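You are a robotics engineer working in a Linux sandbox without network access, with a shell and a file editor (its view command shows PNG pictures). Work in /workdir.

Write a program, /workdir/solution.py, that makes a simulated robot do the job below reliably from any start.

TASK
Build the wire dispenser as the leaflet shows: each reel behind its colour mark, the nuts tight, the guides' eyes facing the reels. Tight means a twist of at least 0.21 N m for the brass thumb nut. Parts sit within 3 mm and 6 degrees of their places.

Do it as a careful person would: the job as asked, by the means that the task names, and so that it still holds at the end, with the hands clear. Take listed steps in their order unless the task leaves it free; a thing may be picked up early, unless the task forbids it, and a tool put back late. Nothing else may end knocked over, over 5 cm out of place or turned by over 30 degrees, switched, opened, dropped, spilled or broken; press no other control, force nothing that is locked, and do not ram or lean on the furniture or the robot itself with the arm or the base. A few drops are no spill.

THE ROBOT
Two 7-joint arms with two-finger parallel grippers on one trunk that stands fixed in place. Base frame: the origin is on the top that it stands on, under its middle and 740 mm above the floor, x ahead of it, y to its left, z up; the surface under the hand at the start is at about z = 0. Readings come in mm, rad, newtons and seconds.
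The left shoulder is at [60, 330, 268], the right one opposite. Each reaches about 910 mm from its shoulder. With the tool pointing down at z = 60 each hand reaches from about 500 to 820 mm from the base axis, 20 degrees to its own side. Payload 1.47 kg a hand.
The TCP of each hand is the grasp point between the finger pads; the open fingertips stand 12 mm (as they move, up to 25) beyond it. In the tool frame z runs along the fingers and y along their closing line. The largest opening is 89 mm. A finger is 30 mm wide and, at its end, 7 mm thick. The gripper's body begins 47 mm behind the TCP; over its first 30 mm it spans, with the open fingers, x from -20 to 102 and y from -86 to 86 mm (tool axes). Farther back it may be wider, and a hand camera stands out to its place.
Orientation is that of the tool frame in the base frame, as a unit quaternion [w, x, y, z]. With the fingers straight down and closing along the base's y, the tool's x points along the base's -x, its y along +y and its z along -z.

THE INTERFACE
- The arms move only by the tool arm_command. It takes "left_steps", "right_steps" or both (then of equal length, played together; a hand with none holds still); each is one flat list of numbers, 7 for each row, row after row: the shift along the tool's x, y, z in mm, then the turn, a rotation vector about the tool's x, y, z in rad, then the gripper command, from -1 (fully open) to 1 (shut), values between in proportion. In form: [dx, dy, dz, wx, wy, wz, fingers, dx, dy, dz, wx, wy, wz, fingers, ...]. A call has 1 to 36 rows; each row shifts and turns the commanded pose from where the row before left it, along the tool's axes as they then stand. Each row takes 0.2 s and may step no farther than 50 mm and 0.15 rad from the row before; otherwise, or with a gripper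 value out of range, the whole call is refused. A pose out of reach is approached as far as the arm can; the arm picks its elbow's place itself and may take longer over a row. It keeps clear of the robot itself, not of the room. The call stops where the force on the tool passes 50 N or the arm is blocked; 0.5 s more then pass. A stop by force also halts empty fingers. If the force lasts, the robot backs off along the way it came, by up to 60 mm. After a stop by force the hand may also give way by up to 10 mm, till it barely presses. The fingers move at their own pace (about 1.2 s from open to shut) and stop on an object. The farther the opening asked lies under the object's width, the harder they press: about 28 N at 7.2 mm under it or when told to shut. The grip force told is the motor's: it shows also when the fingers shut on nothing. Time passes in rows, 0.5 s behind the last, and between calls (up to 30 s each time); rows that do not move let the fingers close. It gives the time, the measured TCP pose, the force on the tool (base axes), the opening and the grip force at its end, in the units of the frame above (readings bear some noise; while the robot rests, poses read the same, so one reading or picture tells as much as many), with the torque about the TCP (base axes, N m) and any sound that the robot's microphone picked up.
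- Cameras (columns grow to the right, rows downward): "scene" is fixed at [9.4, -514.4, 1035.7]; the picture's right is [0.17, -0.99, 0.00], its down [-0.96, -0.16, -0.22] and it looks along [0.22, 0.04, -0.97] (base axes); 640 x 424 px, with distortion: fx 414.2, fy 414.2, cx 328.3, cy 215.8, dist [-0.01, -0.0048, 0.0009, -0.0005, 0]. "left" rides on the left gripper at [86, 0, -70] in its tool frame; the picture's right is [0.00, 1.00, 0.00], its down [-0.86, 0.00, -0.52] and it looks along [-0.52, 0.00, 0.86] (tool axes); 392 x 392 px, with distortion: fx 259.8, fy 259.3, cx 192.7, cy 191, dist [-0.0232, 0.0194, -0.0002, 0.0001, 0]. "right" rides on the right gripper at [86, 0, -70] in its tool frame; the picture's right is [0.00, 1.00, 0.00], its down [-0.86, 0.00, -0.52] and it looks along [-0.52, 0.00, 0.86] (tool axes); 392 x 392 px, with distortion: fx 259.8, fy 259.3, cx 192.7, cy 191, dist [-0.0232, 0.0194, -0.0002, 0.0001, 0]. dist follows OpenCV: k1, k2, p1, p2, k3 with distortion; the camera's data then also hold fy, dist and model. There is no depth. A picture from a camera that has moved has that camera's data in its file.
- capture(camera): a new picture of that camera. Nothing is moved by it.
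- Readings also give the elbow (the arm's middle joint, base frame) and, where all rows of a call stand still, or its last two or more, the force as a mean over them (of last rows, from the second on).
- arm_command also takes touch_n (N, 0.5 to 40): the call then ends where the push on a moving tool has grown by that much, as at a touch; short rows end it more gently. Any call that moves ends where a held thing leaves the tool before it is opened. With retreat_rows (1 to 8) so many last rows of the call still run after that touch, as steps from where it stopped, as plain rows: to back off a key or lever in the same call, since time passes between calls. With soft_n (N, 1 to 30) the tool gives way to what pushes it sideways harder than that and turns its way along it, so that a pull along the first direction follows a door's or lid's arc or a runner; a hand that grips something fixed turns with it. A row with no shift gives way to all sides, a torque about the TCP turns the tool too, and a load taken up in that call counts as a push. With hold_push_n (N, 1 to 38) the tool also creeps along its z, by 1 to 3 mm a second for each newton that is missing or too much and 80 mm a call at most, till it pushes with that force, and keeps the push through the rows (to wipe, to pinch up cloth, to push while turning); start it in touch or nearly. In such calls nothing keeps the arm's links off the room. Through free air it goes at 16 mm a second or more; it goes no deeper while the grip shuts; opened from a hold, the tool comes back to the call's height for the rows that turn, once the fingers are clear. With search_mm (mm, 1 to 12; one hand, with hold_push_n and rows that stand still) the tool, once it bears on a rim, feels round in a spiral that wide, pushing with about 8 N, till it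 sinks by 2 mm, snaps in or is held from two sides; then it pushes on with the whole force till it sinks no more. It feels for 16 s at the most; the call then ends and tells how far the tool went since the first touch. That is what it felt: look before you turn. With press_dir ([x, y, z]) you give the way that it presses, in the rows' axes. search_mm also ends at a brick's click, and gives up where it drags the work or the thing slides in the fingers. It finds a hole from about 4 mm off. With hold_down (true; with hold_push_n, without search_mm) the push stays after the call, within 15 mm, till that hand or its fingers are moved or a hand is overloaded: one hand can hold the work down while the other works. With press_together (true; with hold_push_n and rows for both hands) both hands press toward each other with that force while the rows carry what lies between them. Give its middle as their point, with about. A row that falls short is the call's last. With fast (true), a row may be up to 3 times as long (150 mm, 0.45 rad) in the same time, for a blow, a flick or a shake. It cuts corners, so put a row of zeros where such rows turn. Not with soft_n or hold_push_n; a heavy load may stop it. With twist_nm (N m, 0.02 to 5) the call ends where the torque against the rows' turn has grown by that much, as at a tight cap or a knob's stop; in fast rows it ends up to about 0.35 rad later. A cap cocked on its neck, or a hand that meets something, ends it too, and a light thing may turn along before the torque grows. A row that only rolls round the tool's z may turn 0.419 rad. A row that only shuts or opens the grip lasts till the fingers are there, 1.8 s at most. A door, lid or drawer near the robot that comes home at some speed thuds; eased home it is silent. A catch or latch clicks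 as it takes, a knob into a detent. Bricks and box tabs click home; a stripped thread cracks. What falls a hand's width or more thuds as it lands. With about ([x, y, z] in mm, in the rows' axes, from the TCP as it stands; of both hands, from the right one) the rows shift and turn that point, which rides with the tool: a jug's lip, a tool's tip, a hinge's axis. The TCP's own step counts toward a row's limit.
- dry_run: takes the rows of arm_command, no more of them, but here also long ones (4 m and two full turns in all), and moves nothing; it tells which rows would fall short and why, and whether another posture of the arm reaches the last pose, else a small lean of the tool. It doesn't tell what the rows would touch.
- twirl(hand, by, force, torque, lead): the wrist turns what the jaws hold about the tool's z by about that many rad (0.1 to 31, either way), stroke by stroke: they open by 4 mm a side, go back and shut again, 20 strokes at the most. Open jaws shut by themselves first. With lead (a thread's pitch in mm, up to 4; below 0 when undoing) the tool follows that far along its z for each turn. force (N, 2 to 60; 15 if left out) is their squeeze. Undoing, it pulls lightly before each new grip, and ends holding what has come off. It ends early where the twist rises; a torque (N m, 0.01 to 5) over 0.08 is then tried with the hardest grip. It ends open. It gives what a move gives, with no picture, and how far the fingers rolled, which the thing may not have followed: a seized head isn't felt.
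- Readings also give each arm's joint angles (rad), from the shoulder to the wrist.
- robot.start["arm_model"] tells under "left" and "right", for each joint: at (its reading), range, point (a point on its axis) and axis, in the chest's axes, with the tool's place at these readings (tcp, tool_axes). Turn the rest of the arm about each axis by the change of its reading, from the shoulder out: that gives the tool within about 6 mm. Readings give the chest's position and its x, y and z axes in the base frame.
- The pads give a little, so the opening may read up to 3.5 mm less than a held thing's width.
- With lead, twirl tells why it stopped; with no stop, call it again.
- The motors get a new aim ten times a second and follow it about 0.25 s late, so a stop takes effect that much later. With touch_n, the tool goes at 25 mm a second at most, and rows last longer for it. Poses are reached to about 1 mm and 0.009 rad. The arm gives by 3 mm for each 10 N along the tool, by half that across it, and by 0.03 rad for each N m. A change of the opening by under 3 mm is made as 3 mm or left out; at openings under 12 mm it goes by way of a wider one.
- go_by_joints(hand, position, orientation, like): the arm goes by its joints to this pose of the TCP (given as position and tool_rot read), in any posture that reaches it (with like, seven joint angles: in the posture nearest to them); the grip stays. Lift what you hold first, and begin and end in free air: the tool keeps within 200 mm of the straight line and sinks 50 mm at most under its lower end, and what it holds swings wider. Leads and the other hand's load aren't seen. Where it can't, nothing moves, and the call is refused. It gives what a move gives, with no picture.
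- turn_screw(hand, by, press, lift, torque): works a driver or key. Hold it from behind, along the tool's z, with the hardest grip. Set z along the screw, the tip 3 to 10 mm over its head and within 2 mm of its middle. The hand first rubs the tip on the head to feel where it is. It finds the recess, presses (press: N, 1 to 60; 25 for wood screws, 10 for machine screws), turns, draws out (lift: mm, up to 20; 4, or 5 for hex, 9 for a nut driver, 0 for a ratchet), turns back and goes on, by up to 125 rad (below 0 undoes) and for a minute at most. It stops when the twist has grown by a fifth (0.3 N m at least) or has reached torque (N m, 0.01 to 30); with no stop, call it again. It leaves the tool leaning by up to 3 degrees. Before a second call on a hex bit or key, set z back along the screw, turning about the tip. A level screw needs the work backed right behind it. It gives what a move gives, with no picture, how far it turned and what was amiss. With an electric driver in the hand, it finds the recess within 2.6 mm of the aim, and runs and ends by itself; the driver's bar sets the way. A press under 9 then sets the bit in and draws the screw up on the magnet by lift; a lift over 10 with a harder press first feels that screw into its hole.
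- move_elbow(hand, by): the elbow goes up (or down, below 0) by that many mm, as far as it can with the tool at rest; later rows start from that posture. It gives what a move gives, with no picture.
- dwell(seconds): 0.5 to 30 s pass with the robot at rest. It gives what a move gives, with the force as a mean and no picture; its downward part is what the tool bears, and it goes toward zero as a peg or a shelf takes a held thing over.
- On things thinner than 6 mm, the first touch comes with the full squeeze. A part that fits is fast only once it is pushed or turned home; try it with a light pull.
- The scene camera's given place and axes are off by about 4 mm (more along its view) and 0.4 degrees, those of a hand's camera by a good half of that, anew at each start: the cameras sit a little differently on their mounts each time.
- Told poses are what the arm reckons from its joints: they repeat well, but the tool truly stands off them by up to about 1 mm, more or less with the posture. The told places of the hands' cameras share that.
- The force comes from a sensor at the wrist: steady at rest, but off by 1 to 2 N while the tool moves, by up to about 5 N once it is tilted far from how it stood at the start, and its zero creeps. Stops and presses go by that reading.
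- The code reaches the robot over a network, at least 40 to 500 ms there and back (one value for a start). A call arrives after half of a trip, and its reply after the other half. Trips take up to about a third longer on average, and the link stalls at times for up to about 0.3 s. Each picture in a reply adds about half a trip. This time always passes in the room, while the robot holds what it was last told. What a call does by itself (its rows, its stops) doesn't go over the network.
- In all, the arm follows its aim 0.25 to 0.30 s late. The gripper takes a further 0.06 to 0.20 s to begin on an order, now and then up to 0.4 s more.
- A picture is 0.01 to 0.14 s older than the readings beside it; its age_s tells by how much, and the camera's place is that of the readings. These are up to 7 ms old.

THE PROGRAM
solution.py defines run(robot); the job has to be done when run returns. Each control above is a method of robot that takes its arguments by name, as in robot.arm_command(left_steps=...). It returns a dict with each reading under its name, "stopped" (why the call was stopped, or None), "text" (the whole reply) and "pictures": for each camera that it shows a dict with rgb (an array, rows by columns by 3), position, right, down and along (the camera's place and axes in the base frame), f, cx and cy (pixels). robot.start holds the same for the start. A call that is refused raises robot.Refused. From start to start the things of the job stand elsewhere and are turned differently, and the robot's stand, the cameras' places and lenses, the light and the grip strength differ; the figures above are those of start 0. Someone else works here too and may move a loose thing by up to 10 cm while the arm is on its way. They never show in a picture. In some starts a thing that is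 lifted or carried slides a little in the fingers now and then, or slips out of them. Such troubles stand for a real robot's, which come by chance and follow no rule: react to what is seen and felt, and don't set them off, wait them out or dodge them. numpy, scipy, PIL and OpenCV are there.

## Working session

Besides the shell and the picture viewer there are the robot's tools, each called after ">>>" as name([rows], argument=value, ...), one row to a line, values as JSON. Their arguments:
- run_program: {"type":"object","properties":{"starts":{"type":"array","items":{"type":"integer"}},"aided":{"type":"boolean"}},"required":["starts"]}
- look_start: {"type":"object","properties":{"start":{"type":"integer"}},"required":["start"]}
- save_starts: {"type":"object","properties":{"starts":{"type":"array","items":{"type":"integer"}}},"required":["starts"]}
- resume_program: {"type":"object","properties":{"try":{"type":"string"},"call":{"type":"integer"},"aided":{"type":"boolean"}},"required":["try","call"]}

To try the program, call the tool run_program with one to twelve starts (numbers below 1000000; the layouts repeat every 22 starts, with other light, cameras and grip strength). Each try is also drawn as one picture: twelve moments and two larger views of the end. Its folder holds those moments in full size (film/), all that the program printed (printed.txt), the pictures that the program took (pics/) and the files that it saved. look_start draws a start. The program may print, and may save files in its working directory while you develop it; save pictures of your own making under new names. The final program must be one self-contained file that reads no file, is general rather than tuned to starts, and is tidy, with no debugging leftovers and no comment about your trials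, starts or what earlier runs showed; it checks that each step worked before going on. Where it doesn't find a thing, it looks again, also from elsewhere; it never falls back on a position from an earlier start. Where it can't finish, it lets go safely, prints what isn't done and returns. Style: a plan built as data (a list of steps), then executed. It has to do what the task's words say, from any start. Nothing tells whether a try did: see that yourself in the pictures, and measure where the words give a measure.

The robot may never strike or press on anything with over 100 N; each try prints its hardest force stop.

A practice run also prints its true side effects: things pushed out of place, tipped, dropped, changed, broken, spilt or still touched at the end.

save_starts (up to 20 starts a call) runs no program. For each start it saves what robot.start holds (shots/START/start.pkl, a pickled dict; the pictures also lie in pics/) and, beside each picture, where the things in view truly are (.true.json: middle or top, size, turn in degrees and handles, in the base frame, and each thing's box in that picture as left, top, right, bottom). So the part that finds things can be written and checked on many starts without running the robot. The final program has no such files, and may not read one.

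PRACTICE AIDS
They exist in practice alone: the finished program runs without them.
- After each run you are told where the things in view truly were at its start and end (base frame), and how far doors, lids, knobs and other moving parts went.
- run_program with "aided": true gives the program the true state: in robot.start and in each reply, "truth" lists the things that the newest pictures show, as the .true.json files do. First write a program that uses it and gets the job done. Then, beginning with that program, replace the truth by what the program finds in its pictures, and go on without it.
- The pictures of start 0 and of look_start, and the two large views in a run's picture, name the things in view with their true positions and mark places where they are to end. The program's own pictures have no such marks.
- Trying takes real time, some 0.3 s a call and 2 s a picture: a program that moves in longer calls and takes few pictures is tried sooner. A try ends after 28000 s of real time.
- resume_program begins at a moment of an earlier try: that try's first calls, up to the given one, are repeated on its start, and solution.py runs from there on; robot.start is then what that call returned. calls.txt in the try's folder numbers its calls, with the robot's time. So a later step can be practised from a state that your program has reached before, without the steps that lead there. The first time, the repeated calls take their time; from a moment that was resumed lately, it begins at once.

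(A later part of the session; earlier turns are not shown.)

>>> run_program(starts=[72,73,74,75,76,77,78,81,84,86,90,92])

```text
start 72: the program ran to its end; ended at 1252 s after 575 calls; force stops 0; side effects: none; picture: runs/027_start72/film.png
truly, at the start (base frame, mm): dispenser base middle [207.0, -457.0, 46.0], turned -98.0 degrees; brake hub middle [334.0, -381.0, 9.0], turned 162.0 degrees; yellow wire reel middle [299.0, -250.0, 23.0], turned -175.0 degrees; clamp hub middle [216.0, -626.0, 9.0], turned -173.0 degrees; wire guide middle [368.0, -458.0, 30.0], turned -90.0 degrees; brake hub middle [408.0, -357.0, 9.0], turned 175.0 degrees; white wire reel middle [184.0, -276.0, 23.0], turned -170.0 degrees; clamp hub middle [323.0, -578.0, 9.0], turned -159.0 degrees; wire guide middle [368.0, -510.0, 30.0], turned -90.0 degrees; brake hub middle [221.0, -152.0, 9.0], turned -155.0 degrees; blue wire reel middle [126.0, -167.0, 23.0], turned -177.0 degrees; clamp hub middle [337.0, -674.0, 9.0], turned -160.0 degrees; wire guide middle [368.0, -562.0, 30.0], turned -90.0 degrees; brass thumb nut middle [195.0, -690.0, 7.0], turned 149.0 degrees; brass thumb nut middle [258.0, -725.0, 7.0], turned -179.0 degrees; brass thumb nut middle [422.0, -617.0, 7.0], turned -152.0 degrees
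truly, at the end (base frame, mm): dispenser base middle [224.0, -455.0, 46.0], turned -106.0 degrees; yellow wire reel middle [277.0, -378.0, 45.0], turned -169.0 degrees; clamp hub middle [250.0, -463.0, 69.0], turned -174.0 degrees; wire guide middle [180.0, -442.0, 38.0], turned -106.0 degrees; brake hub middle [250.0, -463.0, 21.0], turned 177.0 degrees; white wire reel middle [250.0, -463.0, 45.0], turned 114.0 degrees; clamp hub middle [226.0, -547.0, 69.0], turned -162.0 degrees; wire guide middle [155.0, -527.0, 38.0], turned -106.0 degrees; blue wire reel middle [226.0, -546.0, 45.0], turned 137.0 degrees; clamp hub middle [276.0, -378.0, 69.0], turned -154.0 degrees; wire guide middle [204.0, -357.0, 38.0], turned -106.0 degrees; brass thumb nut middle [275.0, -378.0, 85.0], turned 134.0 degrees; brass thumb nut middle [251.0, -463.0, 85.0], turned 161.0 degrees; brass thumb nut middle [226.0, -547.0, 85.0], turned -167.0 degrees; leaflet middle [529.0, 350.0, 133.0], turned -90.0 degrees; small retainer middle [360.0, 140.0, 7.0], turned -82.0 degrees
brake hub 2: the brake hub is not where it was
The dispenser is built.

start 73: the program ran to its end; ended at 1625 s after 550 calls; force stops 0; side effects: none; picture: runs/027_start73/film.png
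truly, at the start (base frame, mm): dispenser base middle [208.0, -446.0, 46.0], turned -84.0 degrees; brake hub middle [340.0, -410.0, 9.0], turned -180.0 degrees; yellow wire reel middle [388.0, -247.0, 23.0], turned -177.0 degrees; clamp hub middle [96.0, -615.0, 9.0], turned 162.0 degrees; wire guide middle [368.0, -458.0, 30.0], turned -90.0 degrees; brake hub middle [350.0, -321.0, 9.0], turned -170.0 degrees; white wire reel middle [238.0, -267.0, 23.0], turned -173.0 degrees; clamp hub middle [278.0, -622.0, 9.0], turned -178.0 degrees; wire guide middle [368.0, -510.0, 30.0], turned -90.0 degrees; brake hub middle [319.0, -132.0, 9.0], turned 168.0 degrees; clamp hub middle [287.0, -691.0, 9.0], turned 175.0 degrees; wire guide middle [368.0, -562.0, 30.0], turned -90.0 degrees; brass thumb nut middle [200.0, -689.0, 7.0], turned -171.0 degrees; brass thumb nut middle [228.0, -738.0, 7.0], turned 178.0 degrees; brass thumb nut middle [350.0, -705.0, 7.0], turned 175.0 degrees; small retainer middle [360.0, 140.0, 7.0], turned -82.0 degrees
truly, at the end (base frame, mm): dispenser base middle [237.0, -437.0, 46.0], turned -99.0 degrees; yellow wire reel middle [279.0, -353.0, 45.0], turned -174.0 degrees; clamp hub middle [278.0, -354.0, 69.0], turned 164.0 degrees; wire guide middle [205.0, -343.0, 38.0], turned -99.0 degrees; brake hub middle [264.0, -441.0, 21.0], turned -179.0 degrees; white wire reel middle [264.0, -441.0, 45.0], turned 178.0 degrees; clamp hub middle [264.0, -441.0, 69.0], turned 174.0 degrees; wire guide middle [192.0, -430.0, 38.0], turned -99.0 degrees; brake hub middle [278.0, -354.0, 21.0], turned 170.0 degrees; blue wire reel middle [251.0, -527.0, 45.0], turned 155.0 degrees; clamp hub middle [251.0, -527.0, 69.0], turned 166.0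 degrees; wire guide middle [179.0, -517.0, 38.0], turned -99.0 degrees; brass thumb nut middle [265.0, -441.0, 85.0], turned 169.0 degrees; brass thumb nut middle [252.0, -528.0, 85.0], turned 156.0 degrees; brass thumb nut middle [278.0, -354.0, 85.0], turned 160.0 degrees; small latch lock middle [360.0, 210.0, 19.0], turned -90.0 degrees
The dispenser is built.

start 74: the program ran to its end; ended at 1231 s after 539 calls; force stops 0; side effects: none; picture: runs/027_start74/film.png
truly, at the start (base frame, mm): dispenser base middle [221.0, -446.0, 46.0], turned -77.0 degrees; brake hub middle [415.0, -512.0, 9.0], turned 174.0 degrees; yellow wire reel middle [377.0, -254.0, 23.0], turned 177.0 degrees; clamp hub middle [82.0, -519.0, 9.0], turned -148.0 degrees; wire guide middle [368.0, -458.0, 30.0], turned -90.0 degrees; brake hub middle [395.0, -405.0, 9.0], turned 172.0 degrees; white wire reel middle [258.0, -259.0, 23.0], turned -173.0 degrees; clamp hub middle [188.0, -620.0, 9.0], turned -156.0 degrees; wire guide middle [368.0, -510.0, 30.0], turned -90.0 degrees; brake hub middle [231.0, -144.0, 9.0], turned 156.0 degrees; clamp hub middle [308.0, -629.0, 9.0], turned -151.0 degrees; wire guide middle [368.0, -562.0, 30.0], turned -90.0 degrees; brass thumb nut middle [114.0, -633.0, 7.0], turned 174.0 degrees; brass thumb nut middle [242.0, -687.0, 7.0], turned 159.0 degrees; brass thumb nut middle [299.0, -698.0, 7.0], turned 152.0 degrees; small retainer middle [360.0, 140.0, 7.0], turned -82.0 degrees
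truly, at the end (base frame, mm): dispenser base middle [245.0, -434.0, 46.0], turned -90.0 degrees; yellow wire reel middle [274.0, -345.0, 45.0], turned 173.0 degrees; clamp hub middle [273.0, -345.0, 69.0], turned -157.0 degrees; wire guide middle [200.0, -434.0, 38.0], turned -90.0 degrees; white wire reel middle [272.0, -434.0, 45.0], turned 174.0 degrees; clamp hub middle [274.0, -521.0, 69.0], turned -172.0 degrees; wire guide middle [200.0, -522.0, 38.0], turned -90.0 degrees; blue wire reel middle [273.0, -521.0, 45.0], turned 103.0 degrees; clamp hub middle [273.0, -434.0, 69.0], turned -176.0 degrees; wire guide middle [199.0, -346.0, 38.0], turned -90.0 degrees; brass thumb nut middle [273.0, -345.0, 85.0], turned 92.0 degrees; brass thumb nut middle [274.0, -521.0, 85.0], turned 150.0 degrees; brass thumb nut middle [273.0, -433.0, 85.0], turned 124.0 degrees; small latch lock middle [360.0, 210.0, 19.0], turned -90.0 degrees; leaflet middle [529.0, 350.0, 133.0], turned -90.0 degrees; small retainer middle [360.0, 140.0, 7.0], turned -82.0 degrees
The dispenser is built.

start 75: the program ran to its end; ended at 1795 s after 744 calls; force stops 0; side effects: none; picture: runs/027_start75/film.png
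truly, at the start (base frame, mm): dispenser base middle [206.0, -455.0, 46.0], turned -92.0 degrees; brake hub middle [320.0, -465.0, 9.0], turned -176.0 degrees; yellow wire reel middle [352.0, -241.0, 23.0], turned 177.0 degrees; clamp hub middle [195.0, -665.0, 9.0], turned -171.0 degrees; wire guide middle [368.0, -458.0, 30.0], turned -90.0 degrees; brake hub middle [352.0, -346.0, 9.0], turned 154.0 degrees; white wire reel middle [235.0, -261.0, 23.0], turned -173.0 degrees; clamp hub middle [284.0, -653.0, 9.0], turned 170.0 degrees; wire guide middle [368.0, -510.0, 30.0], turned -90.0 degrees; brake hub middle [255.0, -123.0, 9.0], turned 175.0 degrees; blue wire reel middle [127.0, -167.0, 23.0], turned -153.0 degrees; clamp hub middle [307.0, -594.0, 9.0], turned -164.0 degrees; wire guide middle [368.0, -562.0, 30.0], turned -90.0 degrees; brass thumb nut middle [204.0, -741.0, 7.0], turned -165.0 degrees; brass thumb nut middle [257.0, -738.0, 7.0], turned 173.0 degrees; brass thumb nut middle [407.0, -666.0, 7.0], turned 144.0 degrees
truly, at the end (base frame, mm): dispenser base middle [228.0, -450.0, 46.0], turned -102.0 degrees; brake hub middle [237.0, -541.0, 21.0], turned -148.0 degrees; yellow wire reel middle [275.0, -369.0, 45.0], turned 177.0 degrees; clamp hub middle [275.0, -369.0, 69.0], turned -176.0 degrees; wire guide middle [202.0, -354.0, 38.0], turned -102.0 degrees; white wire reel middle [255.0, -455.0, 45.0], turned 176.0 degrees; clamp hub middle [255.0, -456.0, 69.0], turned 158.0 degrees; wire guide middle [183.0, -440.0, 38.0], turned -102.0 degrees; blue wire reel middle [237.0, -540.0, 45.0], turned -163.0 degrees; clamp hub middle [237.0, -541.0, 69.0], turned -179.0 degrees; wire guide middle [164.0, -525.0, 38.0], turned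 78.0 degrees; brass thumb nut middle [256.0, -456.0, 85.0], turned -172.0 degrees; brass thumb nut middle [237.0, -542.0, 85.0], turned 130.0 degrees; brass thumb nut middle [274.0, -370.0, 85.0], turned 136.0 degrees; small latch lock middle [360.0, 210.0, 19.0], turned -90.0 degrees; leaflet middle [529.0, 350.0, 133.0], turned -90.0 degrees
brake hub 3: the brake hub is not where it was
reel 3: the part has left the fingers
nut 2: the part has left the fingers
guide 3: the wire guide does not go in
The dispenser is built.

start 76: the program ran to its end; ended at 1184 s after 536 calls; force stops 0; side effects: none; picture: runs/027_start76/film.png
truly, at the start (base frame, mm): dispenser base middle [239.0, -453.0, 46.0], turned -98.0 degrees; brake hub middle [358.0, -382.0, 9.0], turned 157.0 degrees; yellow wire reel middle [309.0, -273.0, 23.0], turned 172.0 degrees; clamp hub middle [209.0, -632.0, 9.0], turned -168.0 degrees; wire guide middle [368.0, -458.0, 30.0], turned -90.0 degrees; brake hub middle [371.0, -312.0, 9.0], turned 180.0 degrees; white wire reel middle [171.0, -266.0, 23.0], turned 157.0 degrees; clamp hub middle [270.0, -634.0, 9.0], turned 174.0 degrees; wire guide middle [368.0, -510.0, 30.0], turned -90.0 degrees; brake hub middle [297.0, -136.0, 9.0], turned -153.0 degrees; clamp hub middle [405.0, -639.0, 9.0], turned 160.0 degrees; wire guide middle [368.0, -562.0, 30.0], turned -90.0 degrees; brass thumb nut middle [141.0, -670.0, 7.0], turned 178.0 degrees; brass thumb nut middle [261.0, -690.0, 7.0], turned -160.0 degrees; brass thumb nut middle [315.0, -701.0, 7.0], turned 165.0 degrees; small retainer middle [360.0, 140.0, 7.0], turned -82.0 degrees
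truly, at the end (base frame, mm): dispenser base middle [238.0, -453.0, 46.0], turned -98.0 degrees; brake hub middle [266.0, -457.0, 21.0], turned 164.0 degrees; yellow wire reel middle [277.0, -370.0, 45.0], turned 180.0 degrees; clamp hub middle [266.0, -457.0, 69.0], turned -115.0 degrees; wire guide middle [204.0, -360.0, 38.0], turned -98.0 degrees; brake hub middle [253.0, -544.0, 21.0], turned -164.0 degrees; white wire reel middle [266.0, -457.0, 45.0], turned 92.0 degrees; clamp hub middle [255.0, -544.0, 69.0], turned -179.0 degrees; wire guide middle [193.0, -447.0, 38.0], turned -98.0 degrees; brake hub middle [277.0, -370.0, 21.0], turned -144.0 degrees; blue wire reel middle [254.0, -544.0, 45.0], turned -173.0 degrees; clamp hub middle [278.0, -369.0, 69.0], turned 167.0 degrees; wire guide middle [181.0, -534.0, 38.0], turned -97.0 degrees; brass thumb nut middle [278.0, -370.0, 85.0], turned 155.0 degrees; brass thumb nut middle [254.0, -544.0, 85.0], turned -175.0 degrees; brass thumb nut middle [266.0, -457.0, 85.0], turned 123.0 degrees
clamp hub 2: the clamp hub is not where it was
The dispenser is built.

start 77: the program ran to its end; ended at 1141 s after 535 calls; force stops 0; side effects: none; picture: runs/027_start77/film.png
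truly, at the start (base frame, mm): dispenser base middle [233.0, -437.0, 46.0], turned -93.0 degrees; brake hub middle [396.0, -376.0, 9.0], turned -160.0 degrees; yellow wire reel middle [346.0, -247.0, 23.0], turned -171.0 degrees; clamp hub middle [99.0, -533.0, 9.0], turned -146.0 degrees; wire guide middle [368.0, -458.0, 30.0], turned -90.0 degrees; brake hub middle [371.0, -312.0, 9.0], turned -180.0 degrees; white wire reel middle [262.0, -257.0, 23.0], turned -169.0 degrees; clamp hub middle [272.0, -663.0, 9.0], turned 160.0 degrees; wire guide middle [368.0, -510.0, 30.0], turned -90.0 degrees; brake hub middle [264.0, -146.0, 9.0], turned 170.0 degrees; blue wire reel middle [154.0, -218.0, 23.0], turned -161.0 degrees; clamp hub middle [398.0, -609.0, 9.0], turned 168.0 degrees; wire guide middle [368.0, -562.0, 30.0], turned -90.0 degrees; brass thumb nut middle [174.0, -730.0, 7.0], turned -157.0 degrees; brass thumb nut middle [238.0, -721.0, 7.0], turned 155.0 degrees; brass thumb nut middle [404.0, -667.0, 7.0], turned 166.0 degrees
truly, at the end (base frame, mm): dispenser base middle [242.0, -436.0, 46.0], turned -97.0 degrees; yellow wire reel middle [282.0, -352.0, 45.0], turned -175.0 degrees; clamp hub middle [282.0, -352.0, 69.0], turned -150.0 degrees; wire guide middle [208.0, -342.0, 38.0], turned -98.0 degrees; white wire reel middle [269.0, -440.0, 45.0], turned -176.0 degrees; clamp hub middle [269.0, -439.0, 69.0], turned 158.0 degrees; wire guide middle [197.0, -430.0, 38.0], turned -97.0 degrees; blue wire reel middle [258.0, -526.0, 45.0], turned -169.0 degrees; clamp hub middle [258.0, -526.0, 69.0], turned 161.0 degrees; wire guide middle [185.0, -517.0, 38.0], turned -98.0 degrees; brass thumb nut middle [270.0, -439.0, 85.0],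 turned -173.0 degrees; brass thumb nut middle [258.0, -527.0, 85.0], turned 120.0 degrees; brass thumb nut middle [281.0, -352.0, 85.0], turned 142.0 degrees; small latch lock middle [360.0, 210.0, 19.0], turned -90.0 degrees; leaflet middle [529.0, 350.0, 133.0], turned -90.0 degrees; small retainer middle [360.0, 140.0, 7.0], turned -82.0 degrees
The dispenser is built.

start 78: the program ran to its end; ended at 1237 s after 536 calls; force stops 0; side effects: none; picture: runs/027_start78/film.png
truly, at the start (base frame, mm): dispenser base middle [218.0, -442.0, 46.0], turned -92.0 degrees; brake hub middle [370.0, -392.0, 9.0], turned -155.0 degrees; yellow wire reel middle [380.0, -248.0, 23.0], turned -163.0 degrees; clamp hub middle [193.0, -673.0, 9.0], turned 151.0 degrees; wire guide middle [368.0, -458.0, 30.0], turned -90.0 degrees; brake hub middle [337.0, -322.0, 9.0], turned 170.0 degrees; white wire reel middle [201.0, -258.0, 23.0], turned 177.0 degrees; clamp hub middle [243.0, -610.0, 9.0], turned 179.0 degrees; wire guide middle [368.0, -510.0, 30.0], turned -90.0 degrees; brake hub middle [301.0, -174.0, 9.0], turned 167.0 degrees; blue wire reel middle [181.0, -149.0, 23.0], turned -179.0 degrees; clamp hub middle [356.0, -618.0, 9.0], turned 159.0 degrees; wire guide middle [368.0, -562.0, 30.0], turned -90.0 degrees; brass thumb nut middle [147.0, -603.0, 7.0], turned 158.0 degrees; brass thumb nut middle [259.0, -745.0, 7.0], turned -167.0 degrees; brass thumb nut middle [294.0, -684.0, 7.0], turned 172.0 degrees
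truly, at the end (base frame, mm): dispenser base middle [233.0, -438.0, 46.0], turned -100.0 degrees; yellow wire reel middle [277.0, -356.0, 45.0], turned -165.0 degrees; clamp hub middle [277.0, -356.0, 69.0], turned 148.0 degrees; wire guide middle [172.0, -517.0, 38.0], turned -100.0 degrees; brake hub middle [260.0, -443.0, 21.0], turned 162.0 degrees; white wire reel middle [260.0, -443.0, 45.0], turned 167.0 degrees; clamp hub middle [260.0, -443.0, 69.0], turned 170.0 degrees; wire guide middle [203.0, -343.0, 38.0], turned -100.0 degrees; brake hub middle [277.0, -356.0, 21.0], turned 161.0 degrees; blue wire reel middle [244.0, -529.0, 45.0], turned 170.0 degrees; clamp hub middle [245.0, -529.0, 69.0], turned 148.0 degrees; wire guide middle [187.0, -429.0, 38.0], turned -100.0 degrees; brass thumb nut middle [245.0, -530.0, 85.0], turned 138.0 degrees; brass thumb nut middle [261.0, -443.0, 85.0], turned 169.0 degrees; brass thumb nut middle [276.0, -356.0, 85.0], turned 152.0 degrees; small latch lock middle [360.0, 210.0, 19.0], turned -90.0 degrees
The dispenser is built.

start 81: the program ran to its end; ended at 1462 s after 579 calls; force stops 0; side effects: none; picture: runs/027_start81/film.png
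truly, at the start (base frame, mm): dispenser base middle [222.0, -457.0, 46.0], turned -77.0 degrees; brake hub middle [363.0, -397.0, 9.0], turned -166.0 degrees; yellow wire reel middle [336.0, -246.0, 23.0], turned 170.0 degrees; clamp hub middle [142.0, -654.0, 9.0], turned -176.0 degrees; wire guide middle [368.0, -458.0, 30.0], turned -90.0 degrees; brake hub middle [425.0, -306.0, 9.0], turned -166.0 degrees; white wire reel middle [219.0, -263.0, 23.0], turned 146.0 degrees; clamp hub middle [278.0, -637.0, 9.0], turned 165.0 degrees; wire guide middle [368.0, -510.0, 30.0], turned -90.0 degrees; clamp hub middle [357.0, -650.0, 9.0], turned -165.0 degrees; wire guide middle [368.0, -562.0, 30.0], turned -90.0 degrees; brass thumb nut middle [210.0, -702.0, 7.0], turned 151.0 degrees; brass thumb nut middle [289.0, -690.0, 7.0], turned -176.0 degrees; brass thumb nut middle [423.0, -610.0, 7.0], turned 161.0 degrees; small retainer middle [360.0, 140.0, 7.0], turned -82.0 degrees; large retainer middle [300.0, 140.0, 7.0], turned -99.0 degrees
truly, at the end (base frame, mm): dispenser base middle [246.0, -446.0, 46.0], turned -89.0 degrees; yellow wire reel middle [274.0, -357.0, 45.0], turned 163.0 degrees; clamp hub middle [274.0, -357.0, 69.0], turned 175.0 degrees; wire guide middle [199.0, -358.0, 38.0], turned -89.0 degrees; brake hub middle [274.0, -446.0, 21.0], turned -164.0 degrees; white wire reel middle [273.0, -446.0, 45.0], turned 132.0 degrees; clamp hub middle [275.0, -533.0, 69.0], turned 151.0 degrees; wire guide middle [200.0, -447.0, 38.0], turned -89.0 degrees; blue wire reel middle [274.0, -533.0, 45.0], turned 156.0 degrees; clamp hub middle [274.0, -446.0, 69.0], turned -178.0 degrees; wire guide middle [202.0, -534.0, 38.0], turned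 -89.0 degrees; brass thumb nut middle [273.0, -358.0, 85.0], turned 132.0 degrees; brass thumb nut middle [274.0, -446.0, 85.0], turned 160.0 degrees; brass thumb nut middle [275.0, -534.0, 85.0], turned 153.0 degrees; small latch lock middle [360.0, 210.0, 19.0], turned -90.0 degrees; leaflet middle [529.0, 350.0, 133.0], turned -90.0 degrees
brake hub 3: the brake hub is not where it was
The dispenser is built.

start 84: the program ran to its end; ended at 1172 s after 541 calls; force stops 0; side effects: none; picture: runs/027_start84/film.png
truly, at the start (base frame, mm): dispenser base middle [241.0, -470.0, 46.0], turned -89.0 degrees; brake hub middle [345.0, -396.0, 9.0], turned -169.0 degrees; yellow wire reel middle [337.0, -246.0, 23.0], turned -167.0 degrees; clamp hub middle [97.0, -612.0, 9.0], turned -149.0 degrees; wire guide middle [368.0, -458.0, 30.0], turned -90.0 degrees; brake hub middle [371.0, -312.0, 9.0], turned -180.0 degrees; white wire reel middle [232.0, -263.0, 23.0], turned -178.0 degrees; clamp hub middle [263.0, -632.0, 9.0], turned 177.0 degrees; wire guide middle [368.0, -510.0, 30.0], turned -90.0 degrees; brake hub middle [371.0, -157.0, 9.0], turned 167.0 degrees; blue wire reel middle [152.0, -271.0, 23.0], turned 166.0 degrees; clamp hub middle [351.0, -679.0, 9.0], turned 165.0 degrees; wire guide middle [368.0, -562.0, 30.0], turned -90.0 degrees; brass thumb nut middle [159.0, -712.0, 7.0], turned 155.0 degrees; brass thumb nut middle [294.0, -715.0, 7.0], turned -179.0 degrees; brass thumb nut middle [213.0, -706.0, 7.0], turned 172.0 degrees
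truly, at the end (base frame, mm): dispenser base middle [241.0, -469.0, 46.0], turned -89.0 degrees; brake hub middle [269.0, -557.0, 21.0], turned 176.0 degrees; yellow wire reel middle [267.0, -382.0, 45.0], turned -166.0 degrees; clamp hub middle [267.0, -382.0, 69.0], turned -149.0 degrees; wire guide middle [193.0, -382.0, 38.0], turned -89.0 degrees; brake hub middle [268.0, -469.0, 21.0], turned -179.0 degrees; white wire reel middle [268.0, -469.0, 45.0], turned 153.0 degrees; clamp hub middle [269.0, -557.0, 69.0], turned 178.0 degrees; wire guide middle [195.0, -558.0, 38.0], turned -89.0 degrees; brake hub middle [267.0, -382.0, 21.0], turned 164.0 degrees; blue wire reel middle [269.0, -557.0, 45.0], turned 75.0 degrees; clamp hub middle [269.0, -469.0, 69.0], turned 166.0 degrees; wire guide middle [194.0, -471.0, 38.0], turned -89.0 degrees; brass thumb nut middle [270.0, -557.0, 85.0], turned 131.0 degrees; brass thumb nut middle [267.0, -381.0, 85.0], turned 172.0 degrees; brass thumb nut middle [269.0, -469.0, 85.0], turned 146.0 degrees
brake hub 1: the brake hub is not where it was
The dispenser is built.

start 86: the program ran to its end; ended at 1372 s after 545 calls; force stops 0; side effects: none; picture: runs/027_start86/film.png
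truly, at the start (base frame, mm): dispenser base middle [215.0, -371.0, 46.0], turned -93.0 degrees; brake hub middle [336.0, -279.0, 9.0], turned -169.0 degrees; yellow wire reel middle [309.0, -186.0, 23.0], turned 171.0 degrees; clamp hub middle [210.0, -538.0, 9.0], turned -172.0 degrees; wire guide middle [368.0, -358.0, 30.0], turned -90.0 degrees; brake hub middle [382.0, -171.0, 9.0], turned -178.0 degrees; white wire reel middle [141.0, -193.0, 23.0], turned 176.0 degrees; clamp hub middle [325.0, -449.0, 9.0], turned 166.0 degrees; wire guide middle [368.0, -410.0, 30.0], turned -90.0 degrees; brake hub middle [315.0, -82.0, 9.0], turned -167.0 degrees; blue wire reel middle [211.0, -32.0, 23.0], turned 149.0 degrees; clamp hub middle [324.0, -538.0, 9.0], turned -179.0 degrees; wire guide middle [368.0, -462.0, 30.0], turned -90.0 degrees; brass thumb nut middle [154.0, -557.0, 7.0], turned 154.0 degrees; brass thumb nut middle [249.0, -626.0, 7.0], turned 171.0 degrees; brass thumb nut middle [415.0, -577.0, 7.0], turned 146.0 degrees
truly, at the end (base frame, mm): dispenser base middle [243.0, -373.0, 46.0], turned -91.0 degrees; brake hub middle [272.0, -373.0, 21.0], turned -171.0 degrees; yellow wire reel middle [271.0, -285.0, 45.0], turned 171.0 degrees; clamp hub middle [272.0, -373.0, 69.0], turned -171.0 degrees; wire guide middle [196.0, -460.0, 38.0], turned -91.0 degrees; brake hub middle [269.0, -461.0, 21.0], turned 178.0 degrees; white wire reel middle [272.0, -373.0, 45.0], turned -170.0 degrees; clamp hub middle [270.0, -461.0, 69.0], turned 166.0 degrees; wire guide middle [197.0, -372.0, 38.0], turned -91.0 degrees; brake hub middle [271.0, -285.0, 21.0], turned -168.0 degrees; blue wire reel middle [269.0, -461.0, 45.0], turned 162.0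 degrees; clamp hub middle [271.0, -285.0, 69.0], turned -180.0 degrees; wire guide middle [198.0, -285.0, 38.0], turned -91.0 degrees; brass thumb nut middle [271.0, -373.0, 85.0], turned 131.0 degrees; brass thumb nut middle [272.0, -285.0, 85.0], turned 130.0 degrees; brass thumb nut middle [270.0, -461.0, 85.0], turned 119.0 degrees
The dispenser is built.

start 90: the program ran to its end; ended at 1233 s after 497 calls; force stops 0; side effects: none; picture: runs/027_start90/film.png
truly, at the start (base frame, mm): dispenser base middle [262.0, -466.0, 46.0], turned -85.0 degrees; brake hub middle [418.0, -421.0, 9.0], turned -175.0 degrees; yellow wire reel middle [314.0, -252.0, 23.0], turned -176.0 degrees; clamp hub middle [191.0, -669.0, 9.0], turned 167.0 degrees; wire guide middle [368.0, -458.0, 30.0], turned -90.0 degrees; brake hub middle [410.0, -285.0, 9.0], turned -147.0 degrees; white wire reel middle [204.0, -266.0, 23.0], turned -163.0 degrees; clamp hub middle [249.0, -637.0, 9.0], turned 170.0 degrees; wire guide middle [368.0, -510.0, 30.0], turned -90.0 degrees; brake hub middle [335.0, -139.0, 9.0], turned 166.0 degrees; clamp hub middle [326.0, -634.0, 9.0], turned 175.0 degrees; wire guide middle [368.0, -562.0, 30.0], turned -90.0 degrees; brass thumb nut middle [222.0, -729.0, 7.0], turned 157.0 degrees; brass thumb nut middle [287.0, -699.0, 7.0], turned -179.0 degrees; brass thumb nut middle [425.0, -574.0, 7.0], turned 177.0 degrees; leaflet middle [586.0, -408.0, 133.0], turned -81.0 degrees
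truly, at the end (base frame, mm): dispenser base middle [262.0, -466.0, 46.0], turned -85.0 degrees; yellow wire reel middle [282.0, -376.0, 45.0], turned -171.0 degrees; clamp hub middle [282.0, -376.0, 69.0], turned 170.0 degrees; wire guide middle [208.0, -382.0, 38.0], turned -85.0 degrees; brake hub middle [289.0, -464.0, 21.0], turned -145.0 degrees; white wire reel middle [289.0, -464.0, 45.0], turned -158.0 degrees; clamp hub middle [296.0, -551.0, 69.0], turned 174.0 degrees; wire guide middle [215.0, -470.0, 38.0], turned -86.0 degrees; brake hub middle [282.0, -376.0, 21.0], turned 170.0 degrees; blue wire reel middle [297.0, -552.0, 45.0], turned 64.0 degrees; clamp hub middle [289.0, -464.0, 69.0], turned 179.0 degrees; wire guide middle [223.0, -558.0, 38.0], turned -85.0 degrees; brass thumb nut middle [289.0, -464.0, 85.0], turned 136.0 degrees; brass thumb nut middle [282.0, -376.0, 85.0], turned 176.0 degrees; brass thumb nut middle [297.0, -552.0, 85.0], turned 138.0 degrees; leaflet middle [529.0, 350.0, 133.0], turned -90.0 degrees
The dispenser is built.

start 92: the program ran to its end; ended at 1740 s after 722 calls; force stops 0; side effects: none; picture: runs/027_start92/film.png
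truly, at the start (base frame, mm): dispenser base middle [210.0, -452.0, 46.0], turned -80.0 degrees; brake hub middle [339.0, -395.0, 9.0], turned 144.0 degrees; yellow wire reel middle [329.0, -245.0, 23.0], turned 171.0 degrees; clamp hub middle [165.0, -656.0, 9.0], turned -157.0 degrees; wire guide middle [368.0, -458.0, 30.0], turned -90.0 degrees; brake hub middle [402.0, -296.0, 9.0], turned -160.0 degrees; clamp hub middle [231.0, -633.0, 9.0], turned -149.0 degrees; wire guide middle [368.0, -510.0, 30.0], turned -90.0 degrees; brake hub middle [368.0, -170.0, 9.0], turned 168.0 degrees; blue wire reel middle [145.0, -163.0, 23.0], turned -158.0 degrees; clamp hub middle [367.0, -674.0, 9.0], turned -171.0 degrees; wire guide middle [368.0, -562.0, 30.0], turned -90.0 degrees; brass thumb nut middle [245.0, -742.0, 7.0], turned 177.0 degrees; brass thumb nut middle [253.0, -693.0, 7.0], turned 179.0 degrees; brass thumb nut middle [451.0, -690.0, 7.0], turned -156.0 degrees; small retainer middle [360.0, 140.0, 7.0], turned -82.0 degrees
truly, at the end (base frame, mm): dispenser base middle [239.0, -439.0, 46.0], turned -95.0 degrees; yellow wire reel middle [275.0, -353.0, 45.0], turned 150.0 degrees; clamp hub middle [267.0, -442.0, 69.0], turned -175.0 degrees; wire guide middle [201.0, -348.0, 38.0], turned -95.0 degrees; brake hub middle [267.0, -442.0, 21.0], turned -143.0 degrees; white wire reel middle [266.0, -442.0, 45.0], turned 177.0 degrees; clamp hub middle [259.0, -529.0, 69.0], turned -171.0 degrees; wire guide middle [186.0, -523.0, 38.0], turned -95.0 degrees; brake hub middle [275.0, -353.0, 21.0], turned 162.0 degrees; blue wire reel middle [259.0, -528.0, 45.0], turned -163.0 degrees; clamp hub middle [275.0, -353.0, 69.0], turned -178.0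 degrees; wire guide middle [194.0, -435.0, 38.0], turned -95.0 degrees; brass thumb nut middle [267.0, -441.0, 85.0], turned 128.0 degrees; brass thumb nut middle [260.0, -529.0, 85.0], turned 143.0 degrees; brass thumb nut middle [274.0, -354.0, 85.0], turned -145.0 degrees; small latch lock middle [360.0, 210.0, 19.0], turned -90.0 degrees
nut 1: the part has left the fingers
nut 1: the part has left the fingers
The dispenser is built.
```

```bash
cd /workdir; ls runs | tail -15; cmp solution.py tmp/solution_027.py && echo same; wc solution.py
```

```text
024_start80
025_start62
026_start62
027_start72
027_start73
027_start74
027_start75
027_start76
027_start77
027_start78
027_start81
027_start84
027_start86
027_start90
027_start92
same
 1471  8617 70444 solution.py
```

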